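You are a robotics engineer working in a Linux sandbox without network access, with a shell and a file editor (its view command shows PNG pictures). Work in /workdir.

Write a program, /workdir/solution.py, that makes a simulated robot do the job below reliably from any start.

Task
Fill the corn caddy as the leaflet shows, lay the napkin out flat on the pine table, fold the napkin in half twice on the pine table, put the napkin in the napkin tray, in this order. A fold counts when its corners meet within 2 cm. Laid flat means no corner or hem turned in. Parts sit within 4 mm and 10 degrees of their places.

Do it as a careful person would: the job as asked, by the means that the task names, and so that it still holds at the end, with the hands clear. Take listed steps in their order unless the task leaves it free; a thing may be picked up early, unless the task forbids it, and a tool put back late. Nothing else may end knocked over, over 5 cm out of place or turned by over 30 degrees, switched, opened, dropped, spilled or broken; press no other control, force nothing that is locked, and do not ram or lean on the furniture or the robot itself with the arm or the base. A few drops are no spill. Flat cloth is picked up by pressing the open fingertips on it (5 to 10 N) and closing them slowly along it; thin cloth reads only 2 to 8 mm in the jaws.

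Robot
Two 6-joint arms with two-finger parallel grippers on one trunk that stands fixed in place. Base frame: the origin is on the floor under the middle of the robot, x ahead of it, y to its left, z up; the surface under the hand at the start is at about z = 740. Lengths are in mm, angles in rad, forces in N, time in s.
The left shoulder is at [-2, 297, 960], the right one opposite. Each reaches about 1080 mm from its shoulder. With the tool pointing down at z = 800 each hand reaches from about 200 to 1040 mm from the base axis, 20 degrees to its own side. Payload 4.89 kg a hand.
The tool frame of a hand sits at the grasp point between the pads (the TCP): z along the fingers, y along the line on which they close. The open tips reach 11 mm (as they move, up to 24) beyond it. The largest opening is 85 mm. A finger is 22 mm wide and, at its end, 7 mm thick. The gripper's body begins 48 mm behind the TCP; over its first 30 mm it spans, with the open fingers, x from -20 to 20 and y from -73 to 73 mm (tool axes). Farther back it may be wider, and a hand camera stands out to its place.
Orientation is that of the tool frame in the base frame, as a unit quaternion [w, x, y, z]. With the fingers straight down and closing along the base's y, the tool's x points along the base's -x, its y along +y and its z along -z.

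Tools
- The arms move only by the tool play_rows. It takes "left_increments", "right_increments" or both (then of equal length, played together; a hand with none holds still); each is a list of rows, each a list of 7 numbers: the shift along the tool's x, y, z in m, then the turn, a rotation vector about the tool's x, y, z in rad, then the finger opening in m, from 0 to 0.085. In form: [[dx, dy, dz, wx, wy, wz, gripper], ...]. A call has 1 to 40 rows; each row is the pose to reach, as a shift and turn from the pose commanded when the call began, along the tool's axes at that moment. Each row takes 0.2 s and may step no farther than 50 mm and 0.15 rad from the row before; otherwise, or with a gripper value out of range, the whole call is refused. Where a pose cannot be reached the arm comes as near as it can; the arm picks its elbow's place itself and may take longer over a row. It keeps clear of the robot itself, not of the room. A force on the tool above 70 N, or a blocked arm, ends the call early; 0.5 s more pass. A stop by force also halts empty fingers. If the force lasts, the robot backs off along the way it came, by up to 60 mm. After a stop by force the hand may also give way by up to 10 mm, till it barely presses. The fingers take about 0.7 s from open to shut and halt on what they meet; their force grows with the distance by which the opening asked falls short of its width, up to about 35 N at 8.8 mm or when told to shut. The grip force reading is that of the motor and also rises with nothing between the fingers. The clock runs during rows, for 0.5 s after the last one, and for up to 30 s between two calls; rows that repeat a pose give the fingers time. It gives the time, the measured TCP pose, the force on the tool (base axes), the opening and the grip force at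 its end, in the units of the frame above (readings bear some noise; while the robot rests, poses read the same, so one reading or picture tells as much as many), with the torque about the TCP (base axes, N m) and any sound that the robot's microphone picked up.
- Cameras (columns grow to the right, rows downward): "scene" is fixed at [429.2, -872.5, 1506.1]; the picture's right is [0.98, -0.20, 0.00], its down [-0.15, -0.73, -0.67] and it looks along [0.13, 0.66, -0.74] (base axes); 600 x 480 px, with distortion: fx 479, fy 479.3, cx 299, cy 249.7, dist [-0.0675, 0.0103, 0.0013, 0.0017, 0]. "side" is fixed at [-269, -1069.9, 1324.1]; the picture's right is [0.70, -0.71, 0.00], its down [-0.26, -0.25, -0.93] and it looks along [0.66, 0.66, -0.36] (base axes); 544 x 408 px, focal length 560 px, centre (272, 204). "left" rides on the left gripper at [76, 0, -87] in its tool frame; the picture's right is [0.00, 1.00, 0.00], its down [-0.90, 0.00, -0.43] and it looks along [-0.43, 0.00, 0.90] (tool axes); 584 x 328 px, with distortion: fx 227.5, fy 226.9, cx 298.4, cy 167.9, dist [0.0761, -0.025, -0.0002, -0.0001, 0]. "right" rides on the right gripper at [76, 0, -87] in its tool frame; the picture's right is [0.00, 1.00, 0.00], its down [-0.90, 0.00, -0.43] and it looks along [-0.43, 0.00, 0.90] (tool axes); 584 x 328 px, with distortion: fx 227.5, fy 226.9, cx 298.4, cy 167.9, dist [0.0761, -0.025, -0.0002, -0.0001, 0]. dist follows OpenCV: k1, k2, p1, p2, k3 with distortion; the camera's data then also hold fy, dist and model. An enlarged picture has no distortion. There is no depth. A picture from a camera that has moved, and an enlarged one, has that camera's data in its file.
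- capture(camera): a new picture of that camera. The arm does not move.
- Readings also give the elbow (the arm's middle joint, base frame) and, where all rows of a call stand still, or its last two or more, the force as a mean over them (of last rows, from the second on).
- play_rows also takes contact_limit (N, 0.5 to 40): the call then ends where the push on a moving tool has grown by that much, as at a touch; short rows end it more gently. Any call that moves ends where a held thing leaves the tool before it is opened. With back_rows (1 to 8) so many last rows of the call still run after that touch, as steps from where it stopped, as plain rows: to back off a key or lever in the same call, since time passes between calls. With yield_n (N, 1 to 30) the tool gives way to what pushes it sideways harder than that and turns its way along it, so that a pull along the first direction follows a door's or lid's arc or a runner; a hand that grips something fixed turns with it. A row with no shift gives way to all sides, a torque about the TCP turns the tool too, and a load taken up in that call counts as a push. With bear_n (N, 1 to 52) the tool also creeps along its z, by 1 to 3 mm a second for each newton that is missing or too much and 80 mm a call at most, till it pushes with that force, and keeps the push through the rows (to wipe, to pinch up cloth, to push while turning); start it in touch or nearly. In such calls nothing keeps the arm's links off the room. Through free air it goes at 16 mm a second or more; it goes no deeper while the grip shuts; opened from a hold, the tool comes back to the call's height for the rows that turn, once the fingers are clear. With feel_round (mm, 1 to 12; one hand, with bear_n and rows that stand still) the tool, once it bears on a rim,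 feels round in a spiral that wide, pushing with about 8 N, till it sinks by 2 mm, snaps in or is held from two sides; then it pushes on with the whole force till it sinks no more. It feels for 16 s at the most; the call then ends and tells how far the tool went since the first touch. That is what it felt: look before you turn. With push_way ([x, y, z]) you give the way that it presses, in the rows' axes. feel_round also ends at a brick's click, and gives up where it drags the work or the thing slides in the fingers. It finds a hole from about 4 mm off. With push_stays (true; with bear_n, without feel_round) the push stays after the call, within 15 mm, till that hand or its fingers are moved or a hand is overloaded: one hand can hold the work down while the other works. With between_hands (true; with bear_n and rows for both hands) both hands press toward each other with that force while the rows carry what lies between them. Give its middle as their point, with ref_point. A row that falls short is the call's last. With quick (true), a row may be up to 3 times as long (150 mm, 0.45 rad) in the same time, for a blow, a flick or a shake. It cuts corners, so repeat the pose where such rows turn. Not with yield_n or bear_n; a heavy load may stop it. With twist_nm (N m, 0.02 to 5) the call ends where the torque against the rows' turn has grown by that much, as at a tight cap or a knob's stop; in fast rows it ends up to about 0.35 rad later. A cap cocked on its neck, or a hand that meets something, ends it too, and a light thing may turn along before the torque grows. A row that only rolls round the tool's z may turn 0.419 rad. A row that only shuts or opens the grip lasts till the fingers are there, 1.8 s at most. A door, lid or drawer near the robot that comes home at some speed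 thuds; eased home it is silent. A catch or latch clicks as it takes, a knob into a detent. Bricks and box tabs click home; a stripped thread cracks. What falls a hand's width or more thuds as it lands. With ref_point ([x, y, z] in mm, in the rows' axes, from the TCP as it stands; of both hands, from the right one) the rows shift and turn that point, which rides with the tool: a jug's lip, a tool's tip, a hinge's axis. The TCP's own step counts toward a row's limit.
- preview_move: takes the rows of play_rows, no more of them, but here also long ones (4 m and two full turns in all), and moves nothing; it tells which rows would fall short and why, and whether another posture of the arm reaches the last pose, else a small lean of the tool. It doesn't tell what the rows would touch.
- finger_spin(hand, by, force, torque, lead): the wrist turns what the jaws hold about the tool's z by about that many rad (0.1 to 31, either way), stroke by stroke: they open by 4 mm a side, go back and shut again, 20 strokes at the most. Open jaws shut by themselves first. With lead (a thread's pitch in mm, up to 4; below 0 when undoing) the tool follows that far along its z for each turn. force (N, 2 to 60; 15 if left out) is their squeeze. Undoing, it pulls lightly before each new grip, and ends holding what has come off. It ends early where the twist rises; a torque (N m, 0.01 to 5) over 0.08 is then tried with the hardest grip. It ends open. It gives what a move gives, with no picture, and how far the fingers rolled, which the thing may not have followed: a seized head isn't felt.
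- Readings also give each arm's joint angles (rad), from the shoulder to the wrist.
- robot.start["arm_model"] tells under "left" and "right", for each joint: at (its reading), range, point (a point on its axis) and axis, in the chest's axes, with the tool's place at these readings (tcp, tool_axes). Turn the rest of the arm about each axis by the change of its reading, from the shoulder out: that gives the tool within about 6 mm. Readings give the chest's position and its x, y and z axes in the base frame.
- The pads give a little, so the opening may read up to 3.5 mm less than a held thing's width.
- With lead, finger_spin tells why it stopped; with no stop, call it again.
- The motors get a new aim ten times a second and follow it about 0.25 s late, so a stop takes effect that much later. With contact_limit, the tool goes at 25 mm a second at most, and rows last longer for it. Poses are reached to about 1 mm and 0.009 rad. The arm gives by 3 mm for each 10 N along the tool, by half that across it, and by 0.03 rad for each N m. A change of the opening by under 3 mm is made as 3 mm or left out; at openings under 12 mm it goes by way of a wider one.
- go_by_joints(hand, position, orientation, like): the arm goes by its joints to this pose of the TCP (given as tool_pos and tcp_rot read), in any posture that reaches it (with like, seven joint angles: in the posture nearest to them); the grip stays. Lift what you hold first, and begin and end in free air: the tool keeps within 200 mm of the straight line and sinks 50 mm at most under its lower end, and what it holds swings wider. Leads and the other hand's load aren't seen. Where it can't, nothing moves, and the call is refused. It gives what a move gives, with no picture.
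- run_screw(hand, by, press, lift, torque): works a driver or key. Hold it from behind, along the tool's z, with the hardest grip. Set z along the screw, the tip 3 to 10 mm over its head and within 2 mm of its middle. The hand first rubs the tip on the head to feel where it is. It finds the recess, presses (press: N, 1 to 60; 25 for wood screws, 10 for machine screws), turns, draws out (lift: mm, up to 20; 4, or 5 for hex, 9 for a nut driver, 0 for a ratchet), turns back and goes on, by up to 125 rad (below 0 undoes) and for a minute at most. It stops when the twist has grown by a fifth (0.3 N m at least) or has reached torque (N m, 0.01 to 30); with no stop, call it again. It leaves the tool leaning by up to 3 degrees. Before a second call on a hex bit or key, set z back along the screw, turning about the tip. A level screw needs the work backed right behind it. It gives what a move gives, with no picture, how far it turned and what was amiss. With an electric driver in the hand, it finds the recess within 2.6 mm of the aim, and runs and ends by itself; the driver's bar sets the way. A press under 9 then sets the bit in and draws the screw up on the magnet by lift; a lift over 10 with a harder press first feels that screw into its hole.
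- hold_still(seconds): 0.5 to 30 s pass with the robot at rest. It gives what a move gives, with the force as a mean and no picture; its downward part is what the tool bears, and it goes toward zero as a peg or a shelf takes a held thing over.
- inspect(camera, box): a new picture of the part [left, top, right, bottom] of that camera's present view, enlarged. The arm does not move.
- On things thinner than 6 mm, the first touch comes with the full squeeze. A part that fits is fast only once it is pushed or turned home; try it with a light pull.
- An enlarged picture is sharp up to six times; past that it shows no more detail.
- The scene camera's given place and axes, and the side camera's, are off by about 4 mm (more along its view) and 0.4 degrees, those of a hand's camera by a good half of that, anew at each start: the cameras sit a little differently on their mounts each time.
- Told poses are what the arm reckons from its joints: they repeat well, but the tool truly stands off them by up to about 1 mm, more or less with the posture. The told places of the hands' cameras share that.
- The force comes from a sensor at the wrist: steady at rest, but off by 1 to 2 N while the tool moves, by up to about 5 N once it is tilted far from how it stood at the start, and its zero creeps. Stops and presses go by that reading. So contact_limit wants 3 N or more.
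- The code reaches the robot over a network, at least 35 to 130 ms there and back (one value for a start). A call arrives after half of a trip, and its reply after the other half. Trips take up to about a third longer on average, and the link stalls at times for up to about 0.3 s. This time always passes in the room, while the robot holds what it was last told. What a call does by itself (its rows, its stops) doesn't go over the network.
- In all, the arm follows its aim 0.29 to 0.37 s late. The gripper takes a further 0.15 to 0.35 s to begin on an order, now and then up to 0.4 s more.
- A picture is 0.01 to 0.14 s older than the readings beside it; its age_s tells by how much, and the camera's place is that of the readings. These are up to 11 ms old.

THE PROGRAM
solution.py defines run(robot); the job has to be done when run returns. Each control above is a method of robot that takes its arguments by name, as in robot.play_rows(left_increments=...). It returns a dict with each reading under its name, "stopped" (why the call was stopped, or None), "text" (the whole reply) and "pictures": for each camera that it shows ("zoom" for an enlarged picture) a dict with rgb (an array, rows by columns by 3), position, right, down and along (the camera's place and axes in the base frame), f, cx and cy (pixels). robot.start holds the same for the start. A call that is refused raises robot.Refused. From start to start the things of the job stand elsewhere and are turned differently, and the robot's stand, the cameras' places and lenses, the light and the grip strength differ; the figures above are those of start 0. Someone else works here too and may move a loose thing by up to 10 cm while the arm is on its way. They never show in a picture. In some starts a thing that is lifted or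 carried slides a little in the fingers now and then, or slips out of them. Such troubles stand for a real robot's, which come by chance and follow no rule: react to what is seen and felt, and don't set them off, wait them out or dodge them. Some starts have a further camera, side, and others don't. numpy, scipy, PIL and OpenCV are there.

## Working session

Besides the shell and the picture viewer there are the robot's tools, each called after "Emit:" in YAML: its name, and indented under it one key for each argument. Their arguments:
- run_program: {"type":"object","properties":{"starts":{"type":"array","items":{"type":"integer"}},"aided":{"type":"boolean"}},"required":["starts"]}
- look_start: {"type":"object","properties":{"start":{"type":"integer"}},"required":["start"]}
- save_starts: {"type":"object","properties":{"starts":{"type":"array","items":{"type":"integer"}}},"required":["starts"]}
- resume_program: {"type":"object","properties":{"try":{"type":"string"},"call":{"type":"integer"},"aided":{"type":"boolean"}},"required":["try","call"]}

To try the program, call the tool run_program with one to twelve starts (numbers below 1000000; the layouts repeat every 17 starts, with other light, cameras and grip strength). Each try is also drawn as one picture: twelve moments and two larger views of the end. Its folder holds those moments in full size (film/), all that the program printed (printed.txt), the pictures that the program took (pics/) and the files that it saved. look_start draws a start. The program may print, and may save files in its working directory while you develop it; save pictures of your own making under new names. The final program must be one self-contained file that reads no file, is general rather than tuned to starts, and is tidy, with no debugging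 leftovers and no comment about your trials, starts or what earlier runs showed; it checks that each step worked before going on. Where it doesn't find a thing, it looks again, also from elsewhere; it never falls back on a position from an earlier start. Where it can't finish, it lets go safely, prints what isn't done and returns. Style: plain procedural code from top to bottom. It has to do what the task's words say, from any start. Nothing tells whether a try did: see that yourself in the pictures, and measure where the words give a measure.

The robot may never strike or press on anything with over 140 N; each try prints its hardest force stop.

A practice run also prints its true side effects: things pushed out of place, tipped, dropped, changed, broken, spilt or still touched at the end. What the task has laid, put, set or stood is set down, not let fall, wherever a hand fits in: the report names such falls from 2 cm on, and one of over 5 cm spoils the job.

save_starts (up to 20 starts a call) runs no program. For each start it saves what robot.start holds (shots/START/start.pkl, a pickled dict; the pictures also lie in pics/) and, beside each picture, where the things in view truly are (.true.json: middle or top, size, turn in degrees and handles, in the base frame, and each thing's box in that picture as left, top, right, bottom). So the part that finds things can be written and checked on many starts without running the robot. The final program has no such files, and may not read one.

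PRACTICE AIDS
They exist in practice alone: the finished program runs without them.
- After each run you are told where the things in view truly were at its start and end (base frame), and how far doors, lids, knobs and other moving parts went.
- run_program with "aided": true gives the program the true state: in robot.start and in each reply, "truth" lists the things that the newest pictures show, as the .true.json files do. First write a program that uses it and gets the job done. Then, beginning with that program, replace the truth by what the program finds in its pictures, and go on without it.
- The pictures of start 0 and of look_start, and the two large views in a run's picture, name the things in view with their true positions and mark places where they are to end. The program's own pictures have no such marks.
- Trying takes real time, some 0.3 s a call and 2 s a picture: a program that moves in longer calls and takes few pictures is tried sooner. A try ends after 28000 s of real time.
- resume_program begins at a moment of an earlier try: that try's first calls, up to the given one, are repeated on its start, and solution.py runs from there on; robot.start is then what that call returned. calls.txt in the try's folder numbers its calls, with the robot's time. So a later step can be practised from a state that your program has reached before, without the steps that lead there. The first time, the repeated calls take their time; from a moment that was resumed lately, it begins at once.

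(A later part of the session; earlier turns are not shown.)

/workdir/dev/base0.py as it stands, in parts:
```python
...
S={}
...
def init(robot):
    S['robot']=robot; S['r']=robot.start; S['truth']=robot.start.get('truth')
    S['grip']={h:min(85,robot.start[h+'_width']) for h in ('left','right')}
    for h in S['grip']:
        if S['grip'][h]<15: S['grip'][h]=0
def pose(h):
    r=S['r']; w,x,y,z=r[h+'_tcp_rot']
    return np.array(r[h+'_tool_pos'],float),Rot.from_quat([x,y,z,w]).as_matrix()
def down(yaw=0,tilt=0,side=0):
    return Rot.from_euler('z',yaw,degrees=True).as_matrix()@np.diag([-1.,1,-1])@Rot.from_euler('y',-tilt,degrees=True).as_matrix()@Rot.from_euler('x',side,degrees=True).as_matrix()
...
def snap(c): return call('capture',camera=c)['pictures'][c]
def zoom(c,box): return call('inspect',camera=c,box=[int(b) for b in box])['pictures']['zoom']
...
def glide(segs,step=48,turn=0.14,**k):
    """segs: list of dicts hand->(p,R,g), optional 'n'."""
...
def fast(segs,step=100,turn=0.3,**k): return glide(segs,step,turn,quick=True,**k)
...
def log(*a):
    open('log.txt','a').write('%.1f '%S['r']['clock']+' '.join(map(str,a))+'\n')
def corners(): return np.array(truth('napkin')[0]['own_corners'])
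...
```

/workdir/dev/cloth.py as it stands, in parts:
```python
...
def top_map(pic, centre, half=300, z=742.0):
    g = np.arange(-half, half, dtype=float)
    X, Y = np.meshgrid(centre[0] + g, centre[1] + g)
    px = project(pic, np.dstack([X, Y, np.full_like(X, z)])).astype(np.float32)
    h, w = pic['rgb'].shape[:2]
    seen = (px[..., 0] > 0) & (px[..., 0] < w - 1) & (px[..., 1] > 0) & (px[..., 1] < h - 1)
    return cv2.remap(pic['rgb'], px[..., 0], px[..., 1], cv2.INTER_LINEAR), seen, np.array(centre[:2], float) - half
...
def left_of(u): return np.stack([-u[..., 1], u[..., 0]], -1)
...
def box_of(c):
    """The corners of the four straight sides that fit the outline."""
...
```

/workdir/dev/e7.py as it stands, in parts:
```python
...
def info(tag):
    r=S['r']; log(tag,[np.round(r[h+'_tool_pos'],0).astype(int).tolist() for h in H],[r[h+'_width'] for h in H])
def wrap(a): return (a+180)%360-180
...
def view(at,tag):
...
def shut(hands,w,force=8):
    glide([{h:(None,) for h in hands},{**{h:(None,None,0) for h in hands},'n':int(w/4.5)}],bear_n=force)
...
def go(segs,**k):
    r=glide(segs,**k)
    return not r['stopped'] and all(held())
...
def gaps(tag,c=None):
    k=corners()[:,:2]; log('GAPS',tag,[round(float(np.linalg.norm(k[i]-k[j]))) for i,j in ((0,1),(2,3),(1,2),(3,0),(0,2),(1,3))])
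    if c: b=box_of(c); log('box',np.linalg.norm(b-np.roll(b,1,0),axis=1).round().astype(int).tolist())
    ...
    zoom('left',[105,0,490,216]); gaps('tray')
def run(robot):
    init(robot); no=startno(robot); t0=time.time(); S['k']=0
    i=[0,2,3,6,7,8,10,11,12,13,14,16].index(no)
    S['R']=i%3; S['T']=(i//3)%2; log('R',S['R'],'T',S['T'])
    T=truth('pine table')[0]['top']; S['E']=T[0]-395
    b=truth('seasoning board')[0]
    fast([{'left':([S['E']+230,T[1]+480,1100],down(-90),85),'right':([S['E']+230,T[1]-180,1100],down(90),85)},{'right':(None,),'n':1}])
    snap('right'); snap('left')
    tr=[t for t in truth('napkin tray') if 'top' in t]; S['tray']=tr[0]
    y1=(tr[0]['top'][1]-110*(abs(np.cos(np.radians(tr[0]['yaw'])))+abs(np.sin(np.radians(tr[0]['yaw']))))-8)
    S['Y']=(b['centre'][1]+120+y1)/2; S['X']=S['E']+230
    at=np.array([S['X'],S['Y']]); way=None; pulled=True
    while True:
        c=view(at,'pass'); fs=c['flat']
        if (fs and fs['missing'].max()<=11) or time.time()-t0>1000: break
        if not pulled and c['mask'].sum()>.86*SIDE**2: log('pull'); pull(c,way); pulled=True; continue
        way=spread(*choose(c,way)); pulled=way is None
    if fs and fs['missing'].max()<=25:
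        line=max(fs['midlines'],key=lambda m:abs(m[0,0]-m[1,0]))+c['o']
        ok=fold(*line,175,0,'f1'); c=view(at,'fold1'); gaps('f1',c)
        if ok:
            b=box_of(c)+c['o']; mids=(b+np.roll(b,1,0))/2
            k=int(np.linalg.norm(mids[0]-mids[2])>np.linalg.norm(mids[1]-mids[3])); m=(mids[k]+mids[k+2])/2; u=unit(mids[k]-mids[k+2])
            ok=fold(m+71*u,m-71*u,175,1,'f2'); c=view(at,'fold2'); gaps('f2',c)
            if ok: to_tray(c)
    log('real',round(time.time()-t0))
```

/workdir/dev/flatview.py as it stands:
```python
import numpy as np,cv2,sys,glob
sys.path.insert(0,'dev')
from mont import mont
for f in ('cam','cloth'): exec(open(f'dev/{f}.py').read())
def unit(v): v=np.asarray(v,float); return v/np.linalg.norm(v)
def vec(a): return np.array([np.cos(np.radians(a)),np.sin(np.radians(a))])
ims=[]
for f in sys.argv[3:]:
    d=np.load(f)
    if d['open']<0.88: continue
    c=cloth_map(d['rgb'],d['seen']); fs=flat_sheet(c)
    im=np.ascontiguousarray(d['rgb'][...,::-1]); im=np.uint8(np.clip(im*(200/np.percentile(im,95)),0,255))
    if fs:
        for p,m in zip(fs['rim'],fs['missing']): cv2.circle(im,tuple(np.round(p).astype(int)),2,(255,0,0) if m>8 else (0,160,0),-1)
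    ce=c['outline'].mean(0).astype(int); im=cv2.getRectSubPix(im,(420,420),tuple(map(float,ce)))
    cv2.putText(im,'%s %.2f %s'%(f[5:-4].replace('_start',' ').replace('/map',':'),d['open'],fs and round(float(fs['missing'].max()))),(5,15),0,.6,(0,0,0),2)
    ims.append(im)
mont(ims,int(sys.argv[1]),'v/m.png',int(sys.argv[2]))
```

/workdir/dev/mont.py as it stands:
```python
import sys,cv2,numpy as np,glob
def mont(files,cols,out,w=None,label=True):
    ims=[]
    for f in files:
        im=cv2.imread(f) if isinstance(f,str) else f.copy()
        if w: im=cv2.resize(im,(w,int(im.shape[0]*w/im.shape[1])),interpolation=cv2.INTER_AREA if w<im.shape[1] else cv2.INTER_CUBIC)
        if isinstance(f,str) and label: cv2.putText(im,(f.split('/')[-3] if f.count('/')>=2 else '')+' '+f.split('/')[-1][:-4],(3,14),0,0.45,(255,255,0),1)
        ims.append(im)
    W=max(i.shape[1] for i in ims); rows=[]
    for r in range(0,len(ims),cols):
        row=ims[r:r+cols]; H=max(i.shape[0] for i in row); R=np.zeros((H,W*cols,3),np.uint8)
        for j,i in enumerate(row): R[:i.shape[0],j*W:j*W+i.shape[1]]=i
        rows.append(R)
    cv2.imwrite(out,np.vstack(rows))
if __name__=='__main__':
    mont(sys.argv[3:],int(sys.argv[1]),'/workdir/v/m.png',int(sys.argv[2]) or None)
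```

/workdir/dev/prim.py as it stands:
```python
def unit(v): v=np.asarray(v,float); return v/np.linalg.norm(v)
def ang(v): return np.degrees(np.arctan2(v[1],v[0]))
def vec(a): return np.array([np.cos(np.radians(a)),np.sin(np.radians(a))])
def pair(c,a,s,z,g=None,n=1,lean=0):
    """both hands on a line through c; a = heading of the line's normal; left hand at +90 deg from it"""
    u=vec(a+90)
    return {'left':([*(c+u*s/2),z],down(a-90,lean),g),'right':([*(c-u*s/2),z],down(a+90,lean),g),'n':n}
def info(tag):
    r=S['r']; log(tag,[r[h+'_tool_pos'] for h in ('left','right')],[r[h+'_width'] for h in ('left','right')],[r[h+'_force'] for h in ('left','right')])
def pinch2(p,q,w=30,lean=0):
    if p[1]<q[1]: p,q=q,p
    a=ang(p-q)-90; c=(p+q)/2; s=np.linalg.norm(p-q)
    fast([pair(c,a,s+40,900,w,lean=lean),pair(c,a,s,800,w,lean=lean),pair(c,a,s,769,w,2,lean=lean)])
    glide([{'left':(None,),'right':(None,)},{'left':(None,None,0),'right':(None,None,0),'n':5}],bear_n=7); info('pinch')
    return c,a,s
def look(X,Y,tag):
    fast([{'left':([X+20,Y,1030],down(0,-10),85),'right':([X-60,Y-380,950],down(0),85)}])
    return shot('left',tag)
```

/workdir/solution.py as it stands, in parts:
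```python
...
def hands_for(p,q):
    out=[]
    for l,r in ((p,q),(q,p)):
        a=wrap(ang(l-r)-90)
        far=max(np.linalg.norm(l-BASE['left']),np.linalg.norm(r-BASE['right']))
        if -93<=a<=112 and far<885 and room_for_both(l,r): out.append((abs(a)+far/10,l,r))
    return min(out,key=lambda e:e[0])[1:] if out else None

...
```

```bash
cd /workdir; cat runs/010_start11/log.txt | cut -c1-220; cat runs/010_start11/calls.txt | cut -c1-100 | sed -n 25,50p; echo; cat runs/010_start8/log.txt | cut -c1-220; cat runs/010_start8/calls.txt | cut -c1-80 | tail -32
```

```text
0.0 R 1 T 0
3.9 VIEW 1 pass [[450, -60, 741], [362, 9, 741], [498, 124, 741], [488, 30, 796]] 0.24 miss None
3.9 tips 7 (1.44, 4)
16.4 pinch tips [[483, 146, 768], [382, 37, 768]] [4.0, 4.7]
21.0 stopped play_rows stopped in row 2 (left hand): the force on the tool changed by as much as was asked; the c
21.0 stretch [[544, 102, 1188], [542, -105, 1188]] [3.7, 2.5]
27.9 VIEW 2 pass [[348, -209, 741], [238, -117, 744], [270, 53, 742], [349, 121, 741]] 0.37 miss None
27.9 hem 334 321 0.99
37.0 pinch hem [[328, 102, 765], [333, -172, 767]] [0.0, 0.0]
50.2 retry [[323, 99, 765], [328, -169, 766]] [1.9, 1.9]
59.5 VIEW 3 pass [[630, -174, 741], [317, -173, 758], [312, 163, 741], [653, 156, 741]] 0.9 miss 24/30/8/4
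59.5 pull
66.4 VIEW 4 pass [[624, -202, 741], [279, -182, 745], [310, 164, 741], [646, 147, 741]] 0.96 miss 7/7/6/3
74.7 pinch f1 [[299, -11, 765], [619, -26, 766]] [1.9, 1.9]
78.9 laid [[257, -83, 768], [578, -85, 767]] [1.9, 1.9]
82.7 VIEW 5 fold1 [[598, 75, 741], [253, 74, 751], [250, 75, 752], [594, 79, 742]] 0.49 miss None
82.7 GAPS f1 [345, 344, 3, 6, 348, 341]
82.7 box [171, 352, 173, 347]
97.0 pinch f2 [[422, 66, 766], [420, -75, 766]] [1.9, 3.7]
101.8 laid [[335, 70, 767], [336, -73, 770]] [1.9, 3.7]
106.6 VIEW 6 fold2 [[530, 2, 742], [452, 3, 741], [489, 61, 741], [498, 80, 741]] 0.26 miss None
106.6 GAPS f2 [78, 21, 69, 84, 72, 90]
106.6 box [174, 170, 184, 191]
117.1 pinch tray [[346, 72, 766], [352, -67, 767]] [3.1, 4.3]
120.9 hang [[440, 417, 961], [457, 278, 961]] [1.9, 1.9]
126.0 GAPS tray [30, 28, 226, 178, 206, 199]
126.0 real 1241
25 64.7 s play_rows
26 66.4 s play_rows
27 66.5 s inspect
28 69.0 s play_rows
29 74.7 s play_rows
30 78.9 s play_rows
31 80.7 s play_rows
32 82.7 s play_rows
33 82.8 s inspect
34 84.8 s play_rows
35 97.0 s play_rows
36 101.8 s play_rows
37 105.0 s play_rows
38 106.6 s play_rows
39 106.7 s inspect
40 108.6 s play_rows
41 117.1 s play_rows
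42 120.9 s play_rows
43 120.9 s capture
44 122.6 s play_rows
45 124.0 s play_rows
46 126.0 s play_rows
47 126.0 s inspect

0.0 R 2 T 1
4.2 VIEW 1 pass [[557, -134, 741], [492, -54, 741], [646, 49, 742], [585, -38, 793]] 0.23 miss None
4.2 tips 9 (1.25, 20)
15.1 pinch tips [[611, 51, 766], [601, -124, 766]] [4.4, 7.1]
21.6 stopped play_rows stopped in row 2 (left hand): the force on the tool changed by as much as was asked; the c
21.6 stretch [[384, 26, 1188], [383, -240, 1189]] [2.0, 2.4]
31.1 VIEW 2 pass [[626, -300, 741], [481, -47, 755], [765, 83, 759], [702, -181, 741]] 0.63 miss None
31.1 hem 294 318 0.96
47.0 pinch hem [[748, 39, 766], [502, -62, 765]] [4.4, 2.0]
57.8 VIEW 3 pass [[699, -260, 741], [364, -249, 741], [404, -22, 741], [627, 76, 741]] 0.71 miss None
57.8 hem 344 334 0.97
65.1 pinch hem [[608, 51, 765], [672, -250, 765]] [2.0, 2.0]
75.5 VIEW 4 pass [[787, -278, 745], [460, -275, 746], [461, 73, 757], [795, 63, 741]] 0.92 miss 15/16/10/3
75.5 pull
84.1 VIEW 5 pass [[797, -252, 741], [453, -274, 745], [423, 80, 745], [774, 94, 741]] 0.98 miss 6/7/5/4
95.7 pinch f1 [[452, -97, 765], [773, -78, 765]] [2.0, 2.4]
100.0 laid [[406, -189, 767], [728, -190, 767]] [2.0, 2.4]
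104.1 VIEW 6 fold1 [[747, -28, 742], [390, -29, 741], [389, -26, 746], [740, -27, 743]] 0.49 miss None
104.1 GAPS f1 [357, 351, 3, 7, 358, 350]
104.1 box [173, 352, 173, 356]
110.9 stopped play_rows stopped in row 8 (right hand): the held thing left the tool; the commanded pose is now the
110.9 pinch f2 [[567, -43, 766], [568, -184, 766]] [3.7, 5.1]
115.2 laid [[486, -37, 770], [486, -177, 770]] [2.0, 2.4]
118.8 VIEW 7 fold2 [[679, -92, 741], [605, -108, 740], [620, -17, 741], [644, -26, 741]] 0.28 miss None
118.8 GAPS f2 [76, 26, 92, 75, 95, 91]
118.8 box [174, 174, 195, 211]
129.3 pinch tray [[484, -35, 765], [488, -176, 766]] [10.5, 4.8]
133.4 hang [[600, 342, 962], [653, 212, 961]] [10.5, 4.4]
139.8 GAPS tray [85, 27, 111, 183, 160, 138]
139.8 real 1123
21 60.0 s play_rows
22 65.1 s play_rows
23 67.6 s play_rows
24 71.7 s play_rows
25 73.6 s play_rows
26 75.5 s play_rows
27 75.9 s inspect
28 77.9 s play_rows
29 79.8 s play_rows
30 81.6 s play_rows
31 84.1 s play_rows
32 84.2 s inspect
33 87.8 s play_rows
34 95.7 s play_rows
35 100.0 s play_rows
36 101.9 s play_rows
37 104.1 s play_rows
38 104.2 s inspect
39 106.3 s play_rows
40 110.9 s play_rows
41 115.2 s play_rows
42 117.1 s play_rows
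43 118.8 s play_rows
44 118.9 s inspect
45 121.0 s play_rows
46 129.3 s play_rows
47 133.4 s play_rows
48 133.5 s capture
49 135.8 s play_rows
50 137.9 s play_rows
51 139.8 s play_rows
52 139.9 s inspect
```

```bash
cd /workdir; python3 - <<'E'
s=open('dev/e7.py').read()
open('dev/nap0.py','w').write(s[:s.index('def run(robot):')])
E
cat > dev/e8.py <<'E'
import os
def counter():
    try:
        for k in range(1000):
            try: os.mkdir('/tmp/cnt8_%d'%k); return k
            except FileExistsError: pass
    except Exception as e:
        log('nocounter',e); return int(time.time()*1000)
def one(h,p,R,w,force,extra=None):
    fast([{h:([*p,830],R,w)},{h:([*p,770 if w<62 else 766],R,w),'n':2}])
    shut([h],w,force)
def lay(m,a,s,half=175):
    mid=np.array([S['E']+215,S['Y']]); n=vec(0)
    st=mid+n*(half/2+35); en=st-n*(half+40)
    go([pair(m,a,s,800),pair(m,a,s,765+half+10),pair(st,0,s,765+half+15,n=2),pair(st,0,s,765+half+15,n=2)]); info('hang'); snap('scene')
    go([pair(st-n*50,0,s,765+half-20,n=2),pair(en+n*25,0,s,785),pair(en,0,s,770,n=2)])
    info('laid')
    glide([pair(en,0,s,770,26,3),pair(en,0,s,770,26),pair(en,0,s,860,26,2)])
def run(robot):
    init(robot); t0=time.time(); S['k']=0
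    k=counter(); V=k%4; log('counter',k,'V',V,time.strftime('%X'))
    p=pose('right')[0]; S['X']=p[0]; S['Y']=p[1]+52; S['E']=S['X']-230
    c=corners()[:,:2]; at=np.array([S['X'],S['Y']])
    hem=c.mean(0); u=unit(c[0]+c[3]-c[1]-c[2]); n=left_of(u); n*=np.sign((at-hem)@n)
    l,r=hem+n*16,hem+n*158
    F,Hh=('right','left') if l[1]>r[1] else ('left','right')
    if l[1]<r[1]: l,r=r,l
    a=wrap(ang(l-r)-90); m=(l+r)/2; s=np.linalg.norm(l-r)
    w=[40,76,60,50][V]; z=769 if w<62 else 765
    fast([pair(m,a,240,900,w),pair(m,a,s,830,w),pair(m,a,s,z,w,2)])
    if V==0: shut(H,w,25)
    if V==1: shut(H,w,8)
    if V==2:
        shut([F],w,8); info('F'); glide([{F:(pose(F)[0]+[0,0,15],)}]); snap(Hh); shut([Hh],w,8)
    if V==3:
        shut([F],w,8); info('F'); glide([{F:(pose(F)[0]+[0,0,6],)}])
        d=np.r_[n*50,0]
        glide([{h:(None,) for h in H},{F:(pose(F)[0]+d,),Hh:(pose(Hh)[0]+d,None,0),'n':10}],bear_n=5)
        m=m+n*50
    info('pinch')
    lay(m,a,s)
    gaps('f2',view(at,'fold2'))
    log('real',round(time.time()-t0),time.strftime('%X'))
E
cat dev/base0.py dev/cam.py dev/prim.py dev/cloth.py dev/nap0.py dev/e8.py > solution.py
```

```text
(no output)
```

Emit:
resume_program:
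  try: "010_start11"
  call: 33
  aided: true

```text
start 11: the program ran to its end; ended at 97 s after 8 calls; force stops 0; side effects: none; picture: runs/011_start11/film.png
truly, at the start (base frame, mm): corn caddy middle [318.0, -331.0, 756.0], turned -94.0 degrees; salt shaker middle [531.0, -254.0, 784.0], turned -120.0 degrees; chili shaker middle [612.0, -430.0, 757.0], turned 89.0 degrees; lavender shaker middle [621.0, -239.0, 772.0], turned -121.0 degrees; butter cup middle [464.0, -509.0, 760.0], turned 149.0 degrees; butter cup lid middle [447.0, -366.0, 764.0], turned -73.0 degrees; corn holder middle [664.0, -298.0, 749.0], turned 21.0 degrees; corn holder middle [520.0, -413.0, 761.0], turned -135.0 degrees; napkin middle [439.0, 38.0, 761.0], its own corners [[450.0, -60.0, 741.0], [362.0, 9.0, 741.0], [498.0, 124.0, 741.0], [488.0, 30.0, 796.0]], 24% lying open; pine table top [598.0, -190.0, 740.0], turned 90.0 degrees; napkin tray top [349.0, 335.0, 746.0], turned -83.0 degrees; seasoning board middle [491.0, -327.0, 758.0], turned -92.0 degrees; caddy leaflet middle [808.0, -222.0, 873.0], turned -86.0 degrees; blue t-shirt middle [588.0, -816.0, 768.0], its own corners (two of the hem, then the upper outer ends) [[525.0, -798.0, 742.0], [554.0, -885.0, 742.0], [584.0, -912.0, 741.0], [544.0, -733.0, 741.0]], the middle of its top edge [688.0, -837.0, 742.0], 20% lying open
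truly, at the end (base frame, mm): corn caddy middle [318.0, -331.0, 756.0], turned -94.0 degrees; salt shaker middle [531.0, -254.0, 784.0], turned -120.0 degrees; chili shaker middle [612.0, -430.0, 757.0], turned 89.0 degrees; lavender shaker middle [621.0, -239.0, 772.0], turned -121.0 degrees; butter cup middle [464.0, -509.0, 760.0], turned 149.0 degrees; butter cup lid middle [447.0, -366.0, 764.0], turned -73.0 degrees; corn holder middle [664.0, -298.0, 749.0], turned 21.0 degrees; corn holder middle [520.0, -413.0, 761.0], turned -135.0 degrees; napkin middle [404.0, 6.0, 743.0], its own corners [[492.0, 90.0, 742.0], [489.0, 85.0, 741.0], [473.0, 90.0, 741.0], [492.0, 87.0, 744.0]], 26% lying open; pine table top [598.0, -190.0, 740.0], turned 90.0 degrees; napkin tray top [349.0, 335.0, 746.0], turned -83.0 degrees; napkin tray middle [349.0, 335.0, 755.0], turned -83.0 degrees
```

Emit:
resume_program:
  try: "010_start11"
  call: 33
  aided: true

```text
start 11: the program ran to its end; ended at 103 s after 8 calls; force stops 0; side effects: none; picture: runs/012_start11/film.png
truly, at the start (base frame, mm): corn caddy middle [318.0, -331.0, 756.0], turned -94.0 degrees; salt shaker middle [531.0, -254.0, 784.0], turned -120.0 degrees; chili shaker middle [612.0, -430.0, 757.0], turned 89.0 degrees; lavender shaker middle [621.0, -239.0, 772.0], turned -121.0 degrees; butter cup middle [464.0, -509.0, 760.0], turned 149.0 degrees; butter cup lid middle [447.0, -366.0, 764.0], turned -73.0 degrees; corn holder middle [664.0, -298.0, 749.0], turned 21.0 degrees; corn holder middle [520.0, -413.0, 761.0], turned -135.0 degrees; napkin middle [439.0, 38.0, 761.0], its own corners [[450.0, -60.0, 741.0], [362.0, 9.0, 741.0], [498.0, 124.0,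 741.0], [488.0, 30.0, 796.0]], 24% lying open; pine table top [598.0, -190.0, 740.0], turned 90.0 degrees; napkin tray top [349.0, 335.0, 746.0], turned -83.0 degrees; seasoning board middle [491.0, -327.0, 758.0], turned -92.0 degrees; caddy leaflet middle [808.0, -222.0, 873.0], turned -86.0 degrees; blue t-shirt middle [588.0, -816.0, 768.0], its own corners (two of the hem, then the upper outer ends) [[525.0, -798.0, 742.0], [554.0, -885.0, 742.0], [584.0, -912.0, 741.0], [544.0, -733.0, 741.0]], the middle of its top edge [688.0, -837.0, 742.0], 20% lying open
truly, at the end (base frame, mm): corn caddy middle [318.0, -331.0, 756.0], turned -94.0 degrees; salt shaker middle [531.0, -254.0, 784.0], turned -120.0 degrees; chili shaker middle [612.0, -430.0, 757.0], turned 89.0 degrees; lavender shaker middle [621.0, -239.0, 772.0], turned -121.0 degrees; butter cup middle [464.0, -509.0, 760.0], turned 149.0 degrees; butter cup lid middle [447.0, -366.0, 764.0], turned -73.0 degrees; corn holder middle [664.0, -298.0, 749.0], turned 21.0 degrees; corn holder middle [520.0, -413.0, 761.0], turned -135.0 degrees; napkin middle [387.0, 6.0, 744.0], its own corners [[490.0, 77.0, 741.0], [466.0, 89.0, 743.0], [446.0, 93.0, 741.0], [477.0, 87.0, 744.0]], 26% lying open; pine table top [598.0, -190.0, 740.0], turned 90.0 degrees; napkin tray top [349.0, 335.0, 746.0], turned -83.0 degrees; napkin tray middle [349.0, 335.0, 755.0], turned -83.0 degrees
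```

```bash
cd /workdir; ls runs | tail -3; for d in runs/01[1-9]*; do echo $d; cut -c1-200 $d/log.txt; done
```

```text
010_start8
011_start11
012_start11
runs/011_start11
82.8 counter 0 V 0 21:00:49
88.0 pinch [[425, 59, 765], [425, -81, 766]] [3.7, 1.9]
90.7 hang [[543, 72, 945], [543, -73, 946]] [3.1, 1.9]
93.2 laid [[328, 70, 771], [327, -72, 772]] [3.7, 1.9]
96.6 VIEW 1 fold2 [[492, 90, 742], [489, 85, 741], [473, 90, 741], [492, 87, 744]] 0.26 miss None
96.6 GAPS f2 [6, 19, 17, 3, 19, 4]
96.6 box [178, 179, 178, 176]
96.6 real 71 21:01:59
runs/012_start11
82.8 counter 1 V 1 21:02:46
94.5 pinch [[425, 60, 766], [426, -82, 766]] [3.1, 1.9]
97.1 hang [[543, 72, 951], [543, -73, 952]] [3.1, 1.9]
99.6 laid [[328, 70, 770], [327, -72, 770]] [3.1, 1.9]
103.1 VIEW 1 fold2 [[490, 77, 741], [466, 89, 743], [446, 93, 741], [477, 87, 744]] 0.26 miss None
103.1 GAPS f2 [27, 32, 20, 16, 47, 11]
103.1 box [175, 164, 178, 203]
103.1 real 194 21:06:00
```

```bash
cd /workdir; ls runs/011_start11 runs/011_start11/pics | head -50; cat runs/011_start11/calls.txt | tail -9; python3 dev/flatview.py 2 600 runs/011_start11/map01.npz runs/012_start11/map01.npz 2>&1 | tail -3; cat dev/maps.py
```

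```text
runs/011_start11:
calls.txt
film
film.png
log.txt
map01.npz
pics
printed.txt
solution.py

runs/011_start11/pics:
045_zoom.json
045_zoom.png
050_scene.json
050_scene.png
055_zoom.json
055_zoom.png
33 82.8 s inspect
34 84.6 s play_rows
35 88.0 s play_rows
36 90.7 s play_rows
37 90.7 s capture
38 93.2 s play_rows
39 95.0 s play_rows
40 96.6 s play_rows
41 96.7 s inspect
  File "/workdir/dev/mont.py", line 9, in mont
    W=max(i.shape[1] for i in ims); rows=[]
ValueError: max() iterable argument is empty
import numpy as np,cv2,sys,glob
sys.path.insert(0,'/workdir/dev')
from mont import mont
run=sys.argv[1]; cols=int(sys.argv[2]); W=int(sys.argv[3]); first=int(sys.argv[4]); ims=[]
for s in sys.argv[5:]:
    fs=sorted(glob.glob(f'runs/{run}_start{s}/map*.npz'))[first:][:cols]
    for f in fs:
        d=np.load(f); im=np.ascontiguousarray(d['rgb'][50:550,50:550,::-1])
        im=np.uint8(np.clip(im*(200/np.percentile(im,95)),0,255))
        cv2.putText(im,f'{s}:{f[-6:-4]} {float(d["open"]):.2f}',(5,490),0,1,(255,255,255),2); ims.append(im)
    ims+=[np.zeros((500,500,3),np.uint8)]*(cols-len(fs))
mont(ims,cols,'v/m.png',W)
```

```bash
cd /workdir; cat > dev/mm.py <<'E'
import numpy as np,cv2,sys
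sys.path.insert(0,'/workdir/dev')
from mont import mont
cols,W,half=map(int,sys.argv[1:4]); ims=[]
for f in sys.argv[4:]:
    if f.endswith('png'): ims.append(cv2.imread(f)); continue
    d=np.load(f); im=np.ascontiguousarray(d['rgb'][...,::-1]); t=d['true']
    im=np.uint8(np.clip(im*(200/np.percentile(im,95)),0,255))
    g=cv2.cvtColor(im,cv2.COLOR_BGR2LAB)[...,1]; ys,xs=np.nonzero(g>np.median(g)+20); cx,cy=int(np.median(xs)),int(np.median(ys))
    k=W/(2*half); M=np.float32([[k,0,W/2-k*cx],[0,k,W/2-k*cy]]); im=cv2.warpAffine(im,M,(W,W),flags=cv2.INTER_CUBIC)
    if np.ndim(t):
        for i,p in enumerate(t): cv2.circle(im,tuple(int(v) for v in M@np.r_[p[:2]-d['o'],1]),4,[(255,0,0),(0,160,0),(0,0,0),(255,255,0)][i],-1)
    cv2.putText(im,f[5:-4].replace('start','s'),(5,W-8),0,.6,(255,255,255),2); ims.append(im)
mont(ims,cols,'v/m.png',W)
E
python3 dev/mm.py 2 520 130 runs/011_start11/map01.npz runs/012_start11/map01.npz runs/011_start11/pics/050_scene.png runs/012_start11/pics/050_scene.png
```

```text
[ WARN:0@0.166] global loadsave.cpp:275 findDecoder imread_('runs/012_start11/pics/050_scene.png'): can't open/read file: check file path/integrity
Traceback (most recent call last):
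  File "/workdir/dev/mm.py", line 14, in <module>
    mont(ims,cols,'v/m.png',W)
    ~~~~^^^^^^^^^^^^^^^^^^^^^^
  File "/workdir/dev/mont.py", line 5, in mont
    im=cv2.imread(f) if isinstance(f,str) else f.copy()
                                               ^^^^^^
AttributeError: 'NoneType' object has no attribute 'copy'
```

View /workdir/v/m.png

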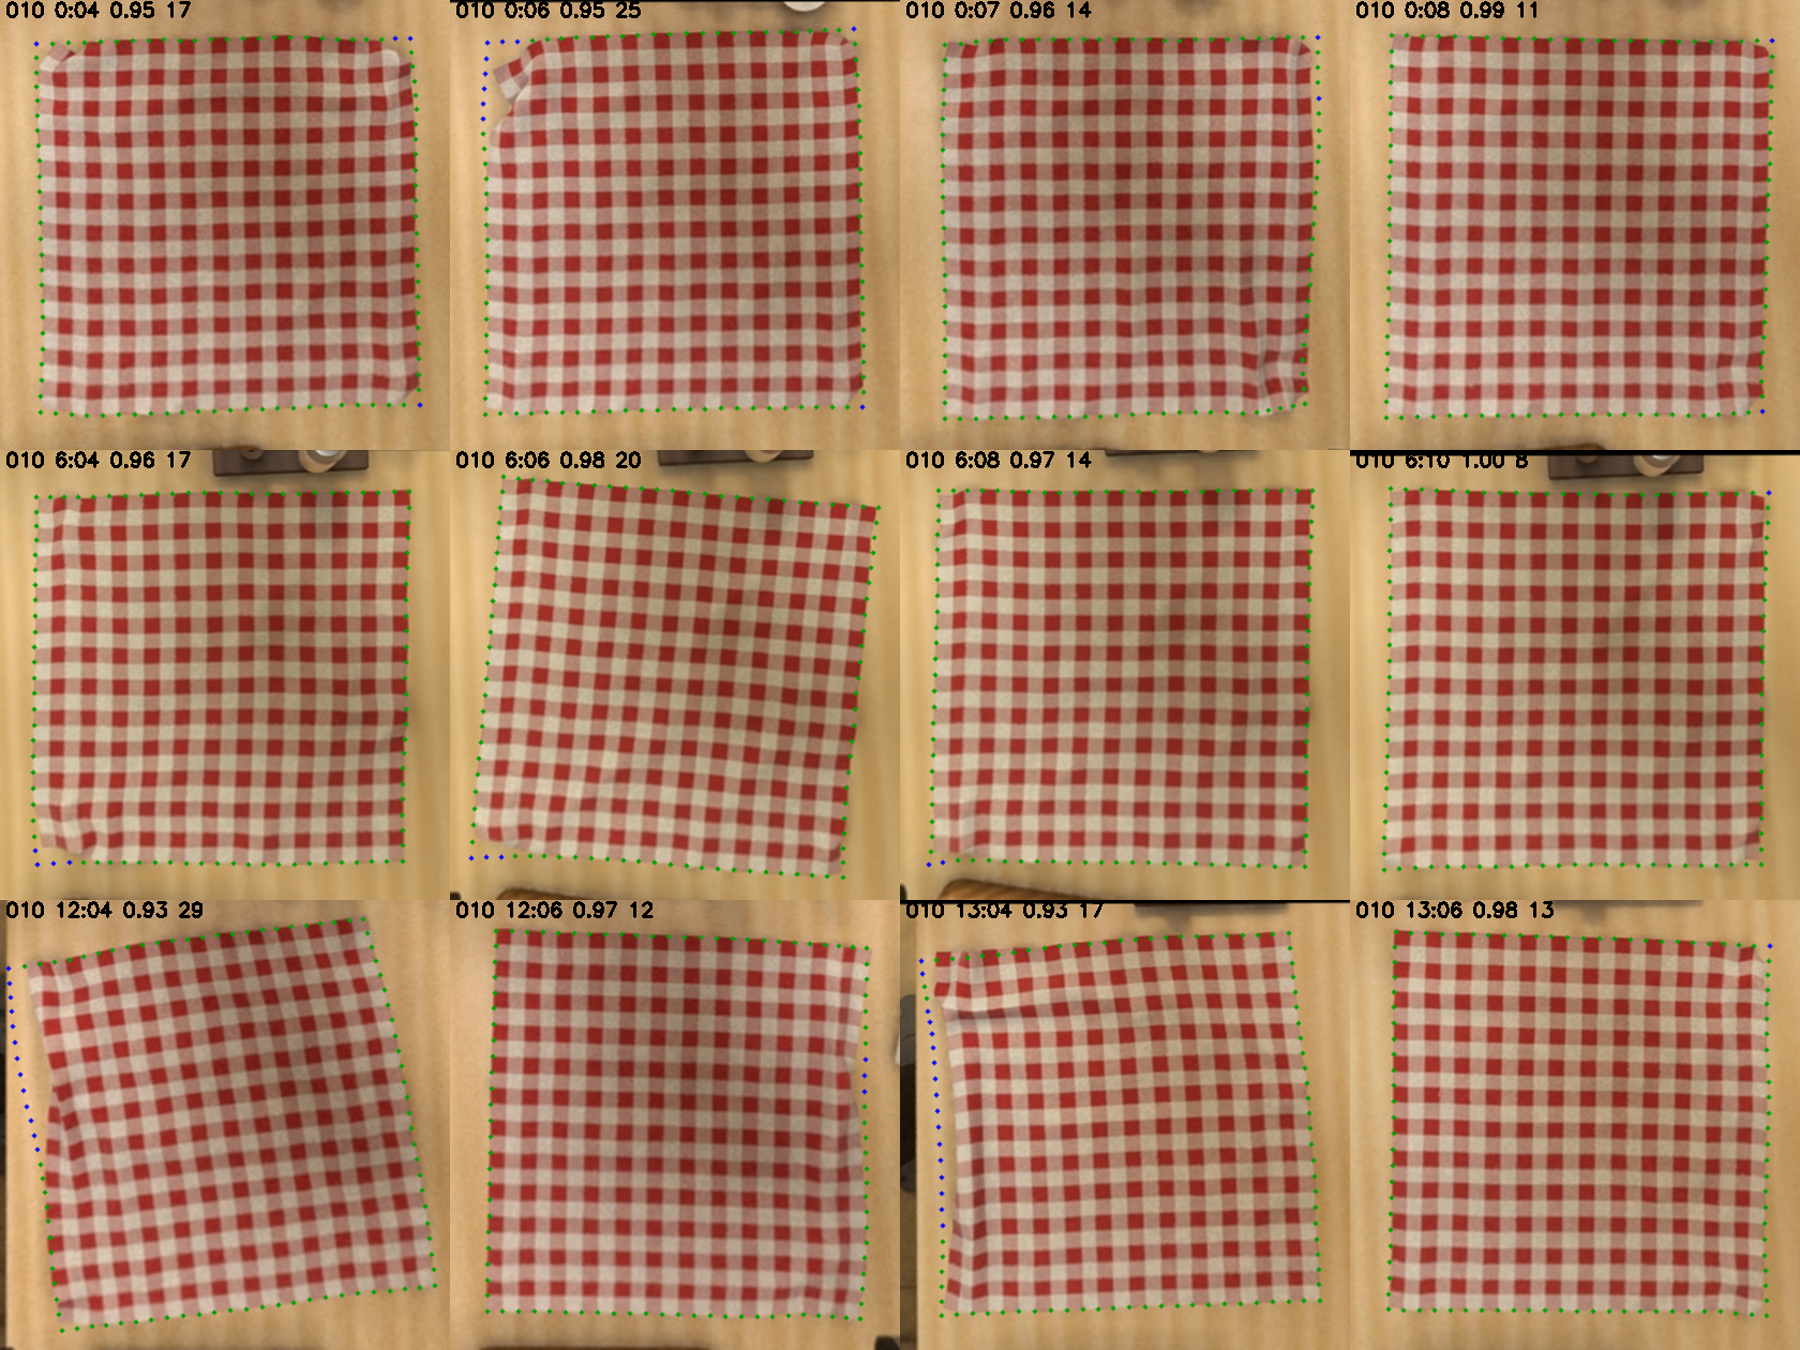

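```bash
cd /workdir; python3 dev/mm.py 2 520 130 runs/011_start11/map01.npz runs/012_start11/map01.npz runs/011_start11/pics/*_scene.png runs/012_start11/pics/*_scene.png
```

```text
(no output)
```

View /workdir/v/m.png

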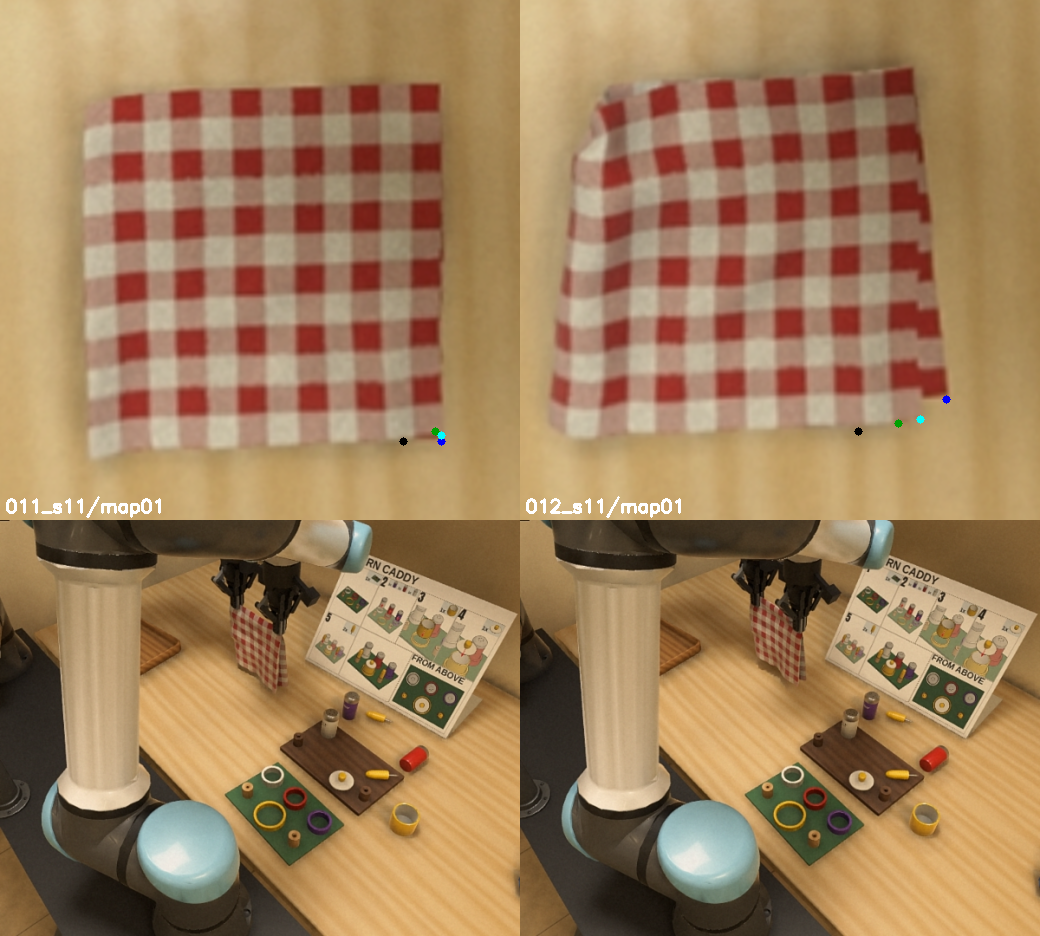

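```bash
cd /workdir
python3 - <<'E'
s=open('dev/e8.py').read()
s=s[:s.index('def run(robot):')].replace('cnt8_','cnt9_')
s+='''
def transfer(c,w,ins,force,push):
    quad=box_of(c)+c['o']; cen=quad.mean(0)
    p,q=quad[np.argsort(quad[:,0])[:2]]; u=unit(q-p); n=np.array([u[1],-u[0]]); n*=np.sign(n[0])
    d=(np.linalg.norm(p-q)-140)/2
    l,r=hands_for(p+u*d+n*ins,q-u*d+n*ins)
    a=wrap(ang(l-r)-90); m=(l+r)/2; s=np.linalg.norm(l-r)
    fast([pair(m,a,240,900,w),pair(m,a,s,830,w),pair(m,a,s,770,w,2)])
    glide([{h:(None,) for h in H},{**{h:(pose(h)[0]+np.r_[n*push,0],None,0) for h in H},'n':int(w/4.5)}],bear_n=force); m=m+n*push
    info('pinch tray')
    a2=wrap(-83+90); n2=vec(a2); t=np.array([349.,335])
    st=t+n2*105; en=t-n2*75
    go([pair(m+n*10,a,s,820),pair(m+n*70,a,s,975),pair(st,a2,s,975),pair(st,a2,s,965,n=3)])
    info('hang'); snap('scene')
    go([pair(st-n2*15,a2,s,935),pair(st-n2*55,a2,s,905,n=2),pair(en+n2*20,a2,s,796),pair(en,a2,s,778,n=2)]); info('in')
    glide([pair(en,a2,s,778,24,3),pair(en,a2,s,778,24),pair(en,a2,s,880,24,2)])
    fast([{'right':([S['X'],S['Y']-200,1000],down(90),85),'left':([t[0],t[1]+52,1050],down(-90),85)},{'left':(None,),'n':1}])
    rgb,seen,o=top_map(zoom('left',[105,0,490,216]),t,z=748.); gaps('tray')
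    np.savez_compressed('tray.npz',rgb=rgb,seen=seen,o=o,true=corners())
def run(robot):
    init(robot); t0=time.time(); S['k']=0
    k=counter(); V=k%4; log('counter',k,'V',V,time.strftime('%X'))
    p=pose('right')[0]; S['X']=p[0]; S['Y']=p[1]+52; S['E']=S['X']-230
    c=corners()[:,:2]; at=np.array([S['X'],S['Y']])
    hem=c.mean(0); u=unit(c[0]+c[3]-c[1]-c[2]); n=left_of(u); n*=np.sign((at-hem)@n)
    l,r=hem+n*16,hem+n*158
    if l[1]<r[1]: l,r=r,l
    a=wrap(ang(l-r)-90); m=(l+r)/2; s=np.linalg.norm(l-r)
    w,f=[(40,25),(36,25),(40,18),(44,32)][V]; z=769
    fast([pair(m,a,240,900,w),pair(m,a,s,830,w),pair(m,a,s,z,w,2)])
    shut(H,w,f)
    info('pinch')
    lay(m,a,s)
    c=view(at,'fold2'); gaps('f2',c)
    transfer(c,*[(40,10,25,0),(40,24,25,0),(40,10,25,18),(50,18,32,0)][V])
    log('real',round(time.time()-t0),time.strftime('%X'))
'''
open('dev/e9.py','w').write(s)
E
cat dev/base0.py dev/cam.py dev/prim.py dev/cloth.py dev/nap0.py dev/e9.py > solution.py
```

```text
(no output)
```

Emit:
resume_program:
  try: "010_start11"
  call: 33
  aided: true

```text
start 11: the program ran to its end; ended at 116 s after 16 calls; force stops 0; side effects: none; picture: runs/013_start11/film.png
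truly, at the start (base frame, mm): corn caddy middle [318.0, -331.0, 756.0], turned -94.0 degrees; salt shaker middle [531.0, -254.0, 784.0], turned -120.0 degrees; chili shaker middle [612.0, -430.0, 757.0], turned 89.0 degrees; lavender shaker middle [621.0, -239.0, 772.0], turned -121.0 degrees; butter cup middle [464.0, -509.0, 760.0], turned 149.0 degrees; butter cup lid middle [447.0, -366.0, 764.0], turned -73.0 degrees; corn holder middle [664.0, -298.0, 749.0], turned 21.0 degrees; corn holder middle [520.0, -413.0, 761.0], turned -135.0 degrees; napkin middle [439.0, 38.0, 761.0], its own corners [[450.0, -60.0, 741.0], [362.0, 9.0, 741.0], [498.0, 124.0, 741.0], [488.0, 30.0, 796.0]], 24% lying open; pine table top [598.0, -190.0, 740.0], turned 90.0 degrees; napkin tray top [349.0, 335.0, 746.0], turned -83.0 degrees; seasoning board middle [491.0, -327.0, 758.0], turned -92.0 degrees; caddy leaflet middle [808.0, -222.0, 873.0], turned -86.0 degrees; blue t-shirt middle [588.0, -816.0, 768.0], its own corners (two of the hem, then the upper outer ends) [[525.0, -798.0, 742.0], [554.0, -885.0, 742.0], [584.0, -912.0, 741.0], [544.0, -733.0, 741.0]], the middle of its top edge [688.0, -837.0, 742.0], 20% lying open
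truly, at the end (base frame, mm): corn caddy middle [318.0, -331.0, 756.0], turned -94.0 degrees; salt shaker middle [531.0, -254.0, 784.0], turned -120.0 degrees; chili shaker middle [612.0, -430.0, 757.0], turned 89.0 degrees; lavender shaker middle [621.0, -239.0, 772.0], turned -121.0 degrees; butter cup middle [464.0, -509.0, 760.0], turned 149.0 degrees; butter cup lid middle [447.0, -366.0, 764.0], turned -73.0 degrees; corn holder middle [664.0, -298.0, 749.0], turned 21.0 degrees; corn holder middle [520.0, -413.0, 761.0], turned -135.0 degrees; napkin middle [357.0, 321.0, 752.0], its own corners [[445.0, 408.0, 748.0], [438.0, 410.0, 748.0], [392.0, 422.0, 748.0], [440.0, 406.0, 750.0]], 27% lying open; pine table top [598.0, -190.0, 740.0], turned 90.0 degrees; napkin tray top [349.0, 335.0, 746.0], turned -83.0 degrees; seasoning board middle [491.0, -327.0, 758.0], turned -92.0 degrees; napkin tray middle [349.0, 335.0, 755.0], turned -83.0 degrees; caddy leaflet middle [808.0, -222.0, 873.0], turned -86.0 degrees
```

Emit:
resume_program:
  try: "010_start11"
  call: 33
  aided: true

```text
start 11: the program ran to its end; ended at 120 s after 16 calls; force stops 0; side effects: none; picture: runs/014_start11/film.png
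truly, at the start (base frame, mm): corn caddy middle [318.0, -331.0, 756.0], turned -94.0 degrees; salt shaker middle [531.0, -254.0, 784.0], turned -120.0 degrees; chili shaker middle [612.0, -430.0, 757.0], turned 89.0 degrees; lavender shaker middle [621.0, -239.0, 772.0], turned -121.0 degrees; butter cup middle [464.0, -509.0, 760.0], turned 149.0 degrees; butter cup lid middle [447.0, -366.0, 764.0], turned -73.0 degrees; corn holder middle [664.0, -298.0, 749.0], turned 21.0 degrees; corn holder middle [520.0, -413.0, 761.0], turned -135.0 degrees; napkin middle [439.0, 38.0, 761.0], its own corners [[450.0, -60.0, 741.0], [362.0, 9.0, 741.0], [498.0, 124.0, 741.0], [488.0, 30.0, 796.0]], 24% lying open; pine table top [598.0, -190.0, 740.0], turned 90.0 degrees; napkin tray top [349.0, 335.0, 746.0], turned -83.0 degrees; seasoning board middle [491.0, -327.0, 758.0], turned -92.0 degrees; caddy leaflet middle [808.0, -222.0, 873.0], turned -86.0 degrees; blue t-shirt middle [588.0, -816.0, 768.0], its own corners (two of the hem, then the upper outer ends) [[525.0, -798.0, 742.0], [554.0, -885.0, 742.0], [584.0, -912.0, 741.0], [544.0, -733.0, 741.0]], the middle of its top edge [688.0, -837.0, 742.0], 20% lying open
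truly, at the end (base frame, mm): corn caddy middle [318.0, -331.0, 756.0], turned -94.0 degrees; salt shaker middle [531.0, -254.0, 784.0], turned -120.0 degrees; chili shaker middle [612.0, -430.0, 757.0], turned 89.0 degrees; lavender shaker middle [621.0, -239.0, 772.0], turned -121.0 degrees; butter cup middle [464.0, -509.0, 760.0], turned 149.0 degrees; butter cup lid middle [447.0, -366.0, 764.0], turned -73.0 degrees; corn holder middle [664.0, -298.0, 749.0], turned 21.0 degrees; corn holder middle [520.0, -413.0, 761.0], turned -135.0 degrees; napkin middle [366.0, 298.0, 759.0], its own corners [[511.0, 248.0, 741.0], [439.0, 189.0, 741.0], [358.0, 447.0, 754.0], [397.0, 426.0, 747.0]], 30% lying open; pine table top [598.0, -190.0, 740.0], turned 90.0 degrees; napkin tray top [349.0, 335.0, 746.0], turned -83.0 degrees; seasoning board middle [491.0, -327.0, 758.0], turned -92.0 degrees; napkin tray middle [349.0, 335.0, 755.0], turned -83.0 degrees; caddy leaflet middle [808.0, -222.0, 873.0], turned -86.0 degrees
```

Emit:
resume_program:
  try: "010_start11"
  call: 33
  aided: true

```text
start 11: the program ran to its end; ended at 110 s after 16 calls; force stops 0; side effects: none; picture: runs/015_start11/film.png
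truly, at the start (base frame, mm): corn caddy middle [318.0, -331.0, 756.0], turned -94.0 degrees; salt shaker middle [531.0, -254.0, 784.0], turned -120.0 degrees; chili shaker middle [612.0, -430.0, 757.0], turned 89.0 degrees; lavender shaker middle [621.0, -239.0, 772.0], turned -121.0 degrees; butter cup middle [464.0, -509.0, 760.0], turned 149.0 degrees; butter cup lid middle [447.0, -366.0, 764.0], turned -73.0 degrees; corn holder middle [664.0, -298.0, 749.0], turned 21.0 degrees; corn holder middle [520.0, -413.0, 761.0], turned -135.0 degrees; napkin middle [439.0, 38.0, 761.0], its own corners [[450.0, -60.0, 741.0], [362.0, 9.0, 741.0], [498.0, 124.0, 741.0], [488.0, 30.0, 796.0]], 24% lying open; pine table top [598.0, -190.0, 740.0], turned 90.0 degrees; napkin tray top [349.0, 335.0, 746.0], turned -83.0 degrees; seasoning board middle [491.0, -327.0, 758.0], turned -92.0 degrees; caddy leaflet middle [808.0, -222.0, 873.0], turned -86.0 degrees; blue t-shirt middle [588.0, -816.0, 768.0], its own corners (two of the hem, then the upper outer ends) [[525.0, -798.0, 742.0], [554.0, -885.0, 742.0], [584.0, -912.0, 741.0], [544.0, -733.0, 741.0]], the middle of its top edge [688.0, -837.0, 742.0], 20% lying open
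truly, at the end (base frame, mm): corn caddy middle [318.0, -331.0, 756.0], turned -94.0 degrees; salt shaker middle [531.0, -254.0, 784.0], turned -120.0 degrees; chili shaker middle [612.0, -430.0, 757.0], turned 89.0 degrees; lavender shaker middle [621.0, -239.0, 772.0], turned -121.0 degrees; butter cup middle [464.0, -509.0, 760.0], turned 149.0 degrees; butter cup lid middle [447.0, -366.0, 764.0], turned -73.0 degrees; corn holder middle [664.0, -298.0, 749.0], turned 21.0 degrees; corn holder middle [520.0, -413.0, 761.0], turned -135.0 degrees; napkin middle [411.0, 273.0, 756.0], its own corners [[565.0, 175.0, 741.0], [371.0, 287.0, 766.0], [299.0, 440.0, 747.0], [571.0, 241.0, 741.0]], 43% lying open; pine table top [598.0, -190.0, 740.0], turned 90.0 degrees; napkin tray top [349.0, 335.0, 746.0], turned -83.0 degrees; seasoning board middle [491.0, -327.0, 758.0], turned -92.0 degrees; napkin tray middle [349.0, 335.0, 755.0], turned -83.0 degrees; caddy leaflet middle [808.0, -222.0, 873.0], turned -86.0 degrees
```

Emit:
resume_program:
  try: "010_start11"
  call: 33
  aided: true

```text
start 11: the program ran to its end; ended at 119 s after 16 calls; force stops 1, the hardest at 70 N; side effects: none; picture: runs/016_start11/film.png
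truly, at the start (base frame, mm): corn caddy middle [318.0, -331.0, 756.0], turned -94.0 degrees; salt shaker middle [531.0, -254.0, 784.0], turned -120.0 degrees; chili shaker middle [612.0, -430.0, 757.0], turned 89.0 degrees; lavender shaker middle [621.0, -239.0, 772.0], turned -121.0 degrees; butter cup middle [464.0, -509.0, 760.0], turned 149.0 degrees; butter cup lid middle [447.0, -366.0, 764.0], turned -73.0 degrees; corn holder middle [664.0, -298.0, 749.0], turned 21.0 degrees; corn holder middle [520.0, -413.0, 761.0], turned -135.0 degrees; napkin middle [439.0, 38.0, 761.0], its own corners [[450.0, -60.0, 741.0], [362.0, 9.0, 741.0], [498.0, 124.0, 741.0], [488.0, 30.0, 796.0]], 24% lying open; pine table top [598.0, -190.0, 740.0], turned 90.0 degrees; napkin tray top [349.0, 335.0, 746.0], turned -83.0 degrees; seasoning board middle [491.0, -327.0, 758.0], turned -92.0 degrees; caddy leaflet middle [808.0, -222.0, 873.0], turned -86.0 degrees; blue t-shirt middle [588.0, -816.0, 768.0], its own corners (two of the hem, then the upper outer ends) [[525.0, -798.0, 742.0], [554.0, -885.0, 742.0], [584.0, -912.0, 741.0], [544.0, -733.0, 741.0]], the middle of its top edge [688.0, -837.0, 742.0], 20% lying open
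truly, at the end (base frame, mm): corn caddy middle [318.0, -331.0, 756.0], turned -94.0 degrees; salt shaker middle [531.0, -254.0, 784.0], turned -120.0 degrees; chili shaker middle [612.0, -430.0, 757.0], turned 89.0 degrees; lavender shaker middle [621.0, -239.0, 772.0], turned -121.0 degrees; butter cup middle [464.0, -509.0, 760.0], turned 149.0 degrees; butter cup lid middle [447.0, -366.0, 764.0], turned -73.0 degrees; corn holder middle [664.0, -298.0, 749.0], turned 21.0 degrees; corn holder middle [520.0, -413.0, 761.0], turned -135.0 degrees; napkin middle [330.0, 339.0, 751.0], its own corners [[418.0, 411.0, 750.0], [418.0, 420.0, 753.0], [427.0, 398.0, 747.0], [421.0, 407.0, 750.0]], 25% lying open; pine table top [598.0, -190.0, 740.0], turned 90.0 degrees; napkin tray top [349.0, 335.0, 746.0], turned -83.0 degrees; seasoning board middle [491.0, -327.0, 758.0], turned -92.0 degrees; napkin tray middle [349.0, 335.0, 755.0], turned -83.0 degrees; caddy leaflet middle [808.0, -222.0, 873.0], turned -86.0 degrees
```

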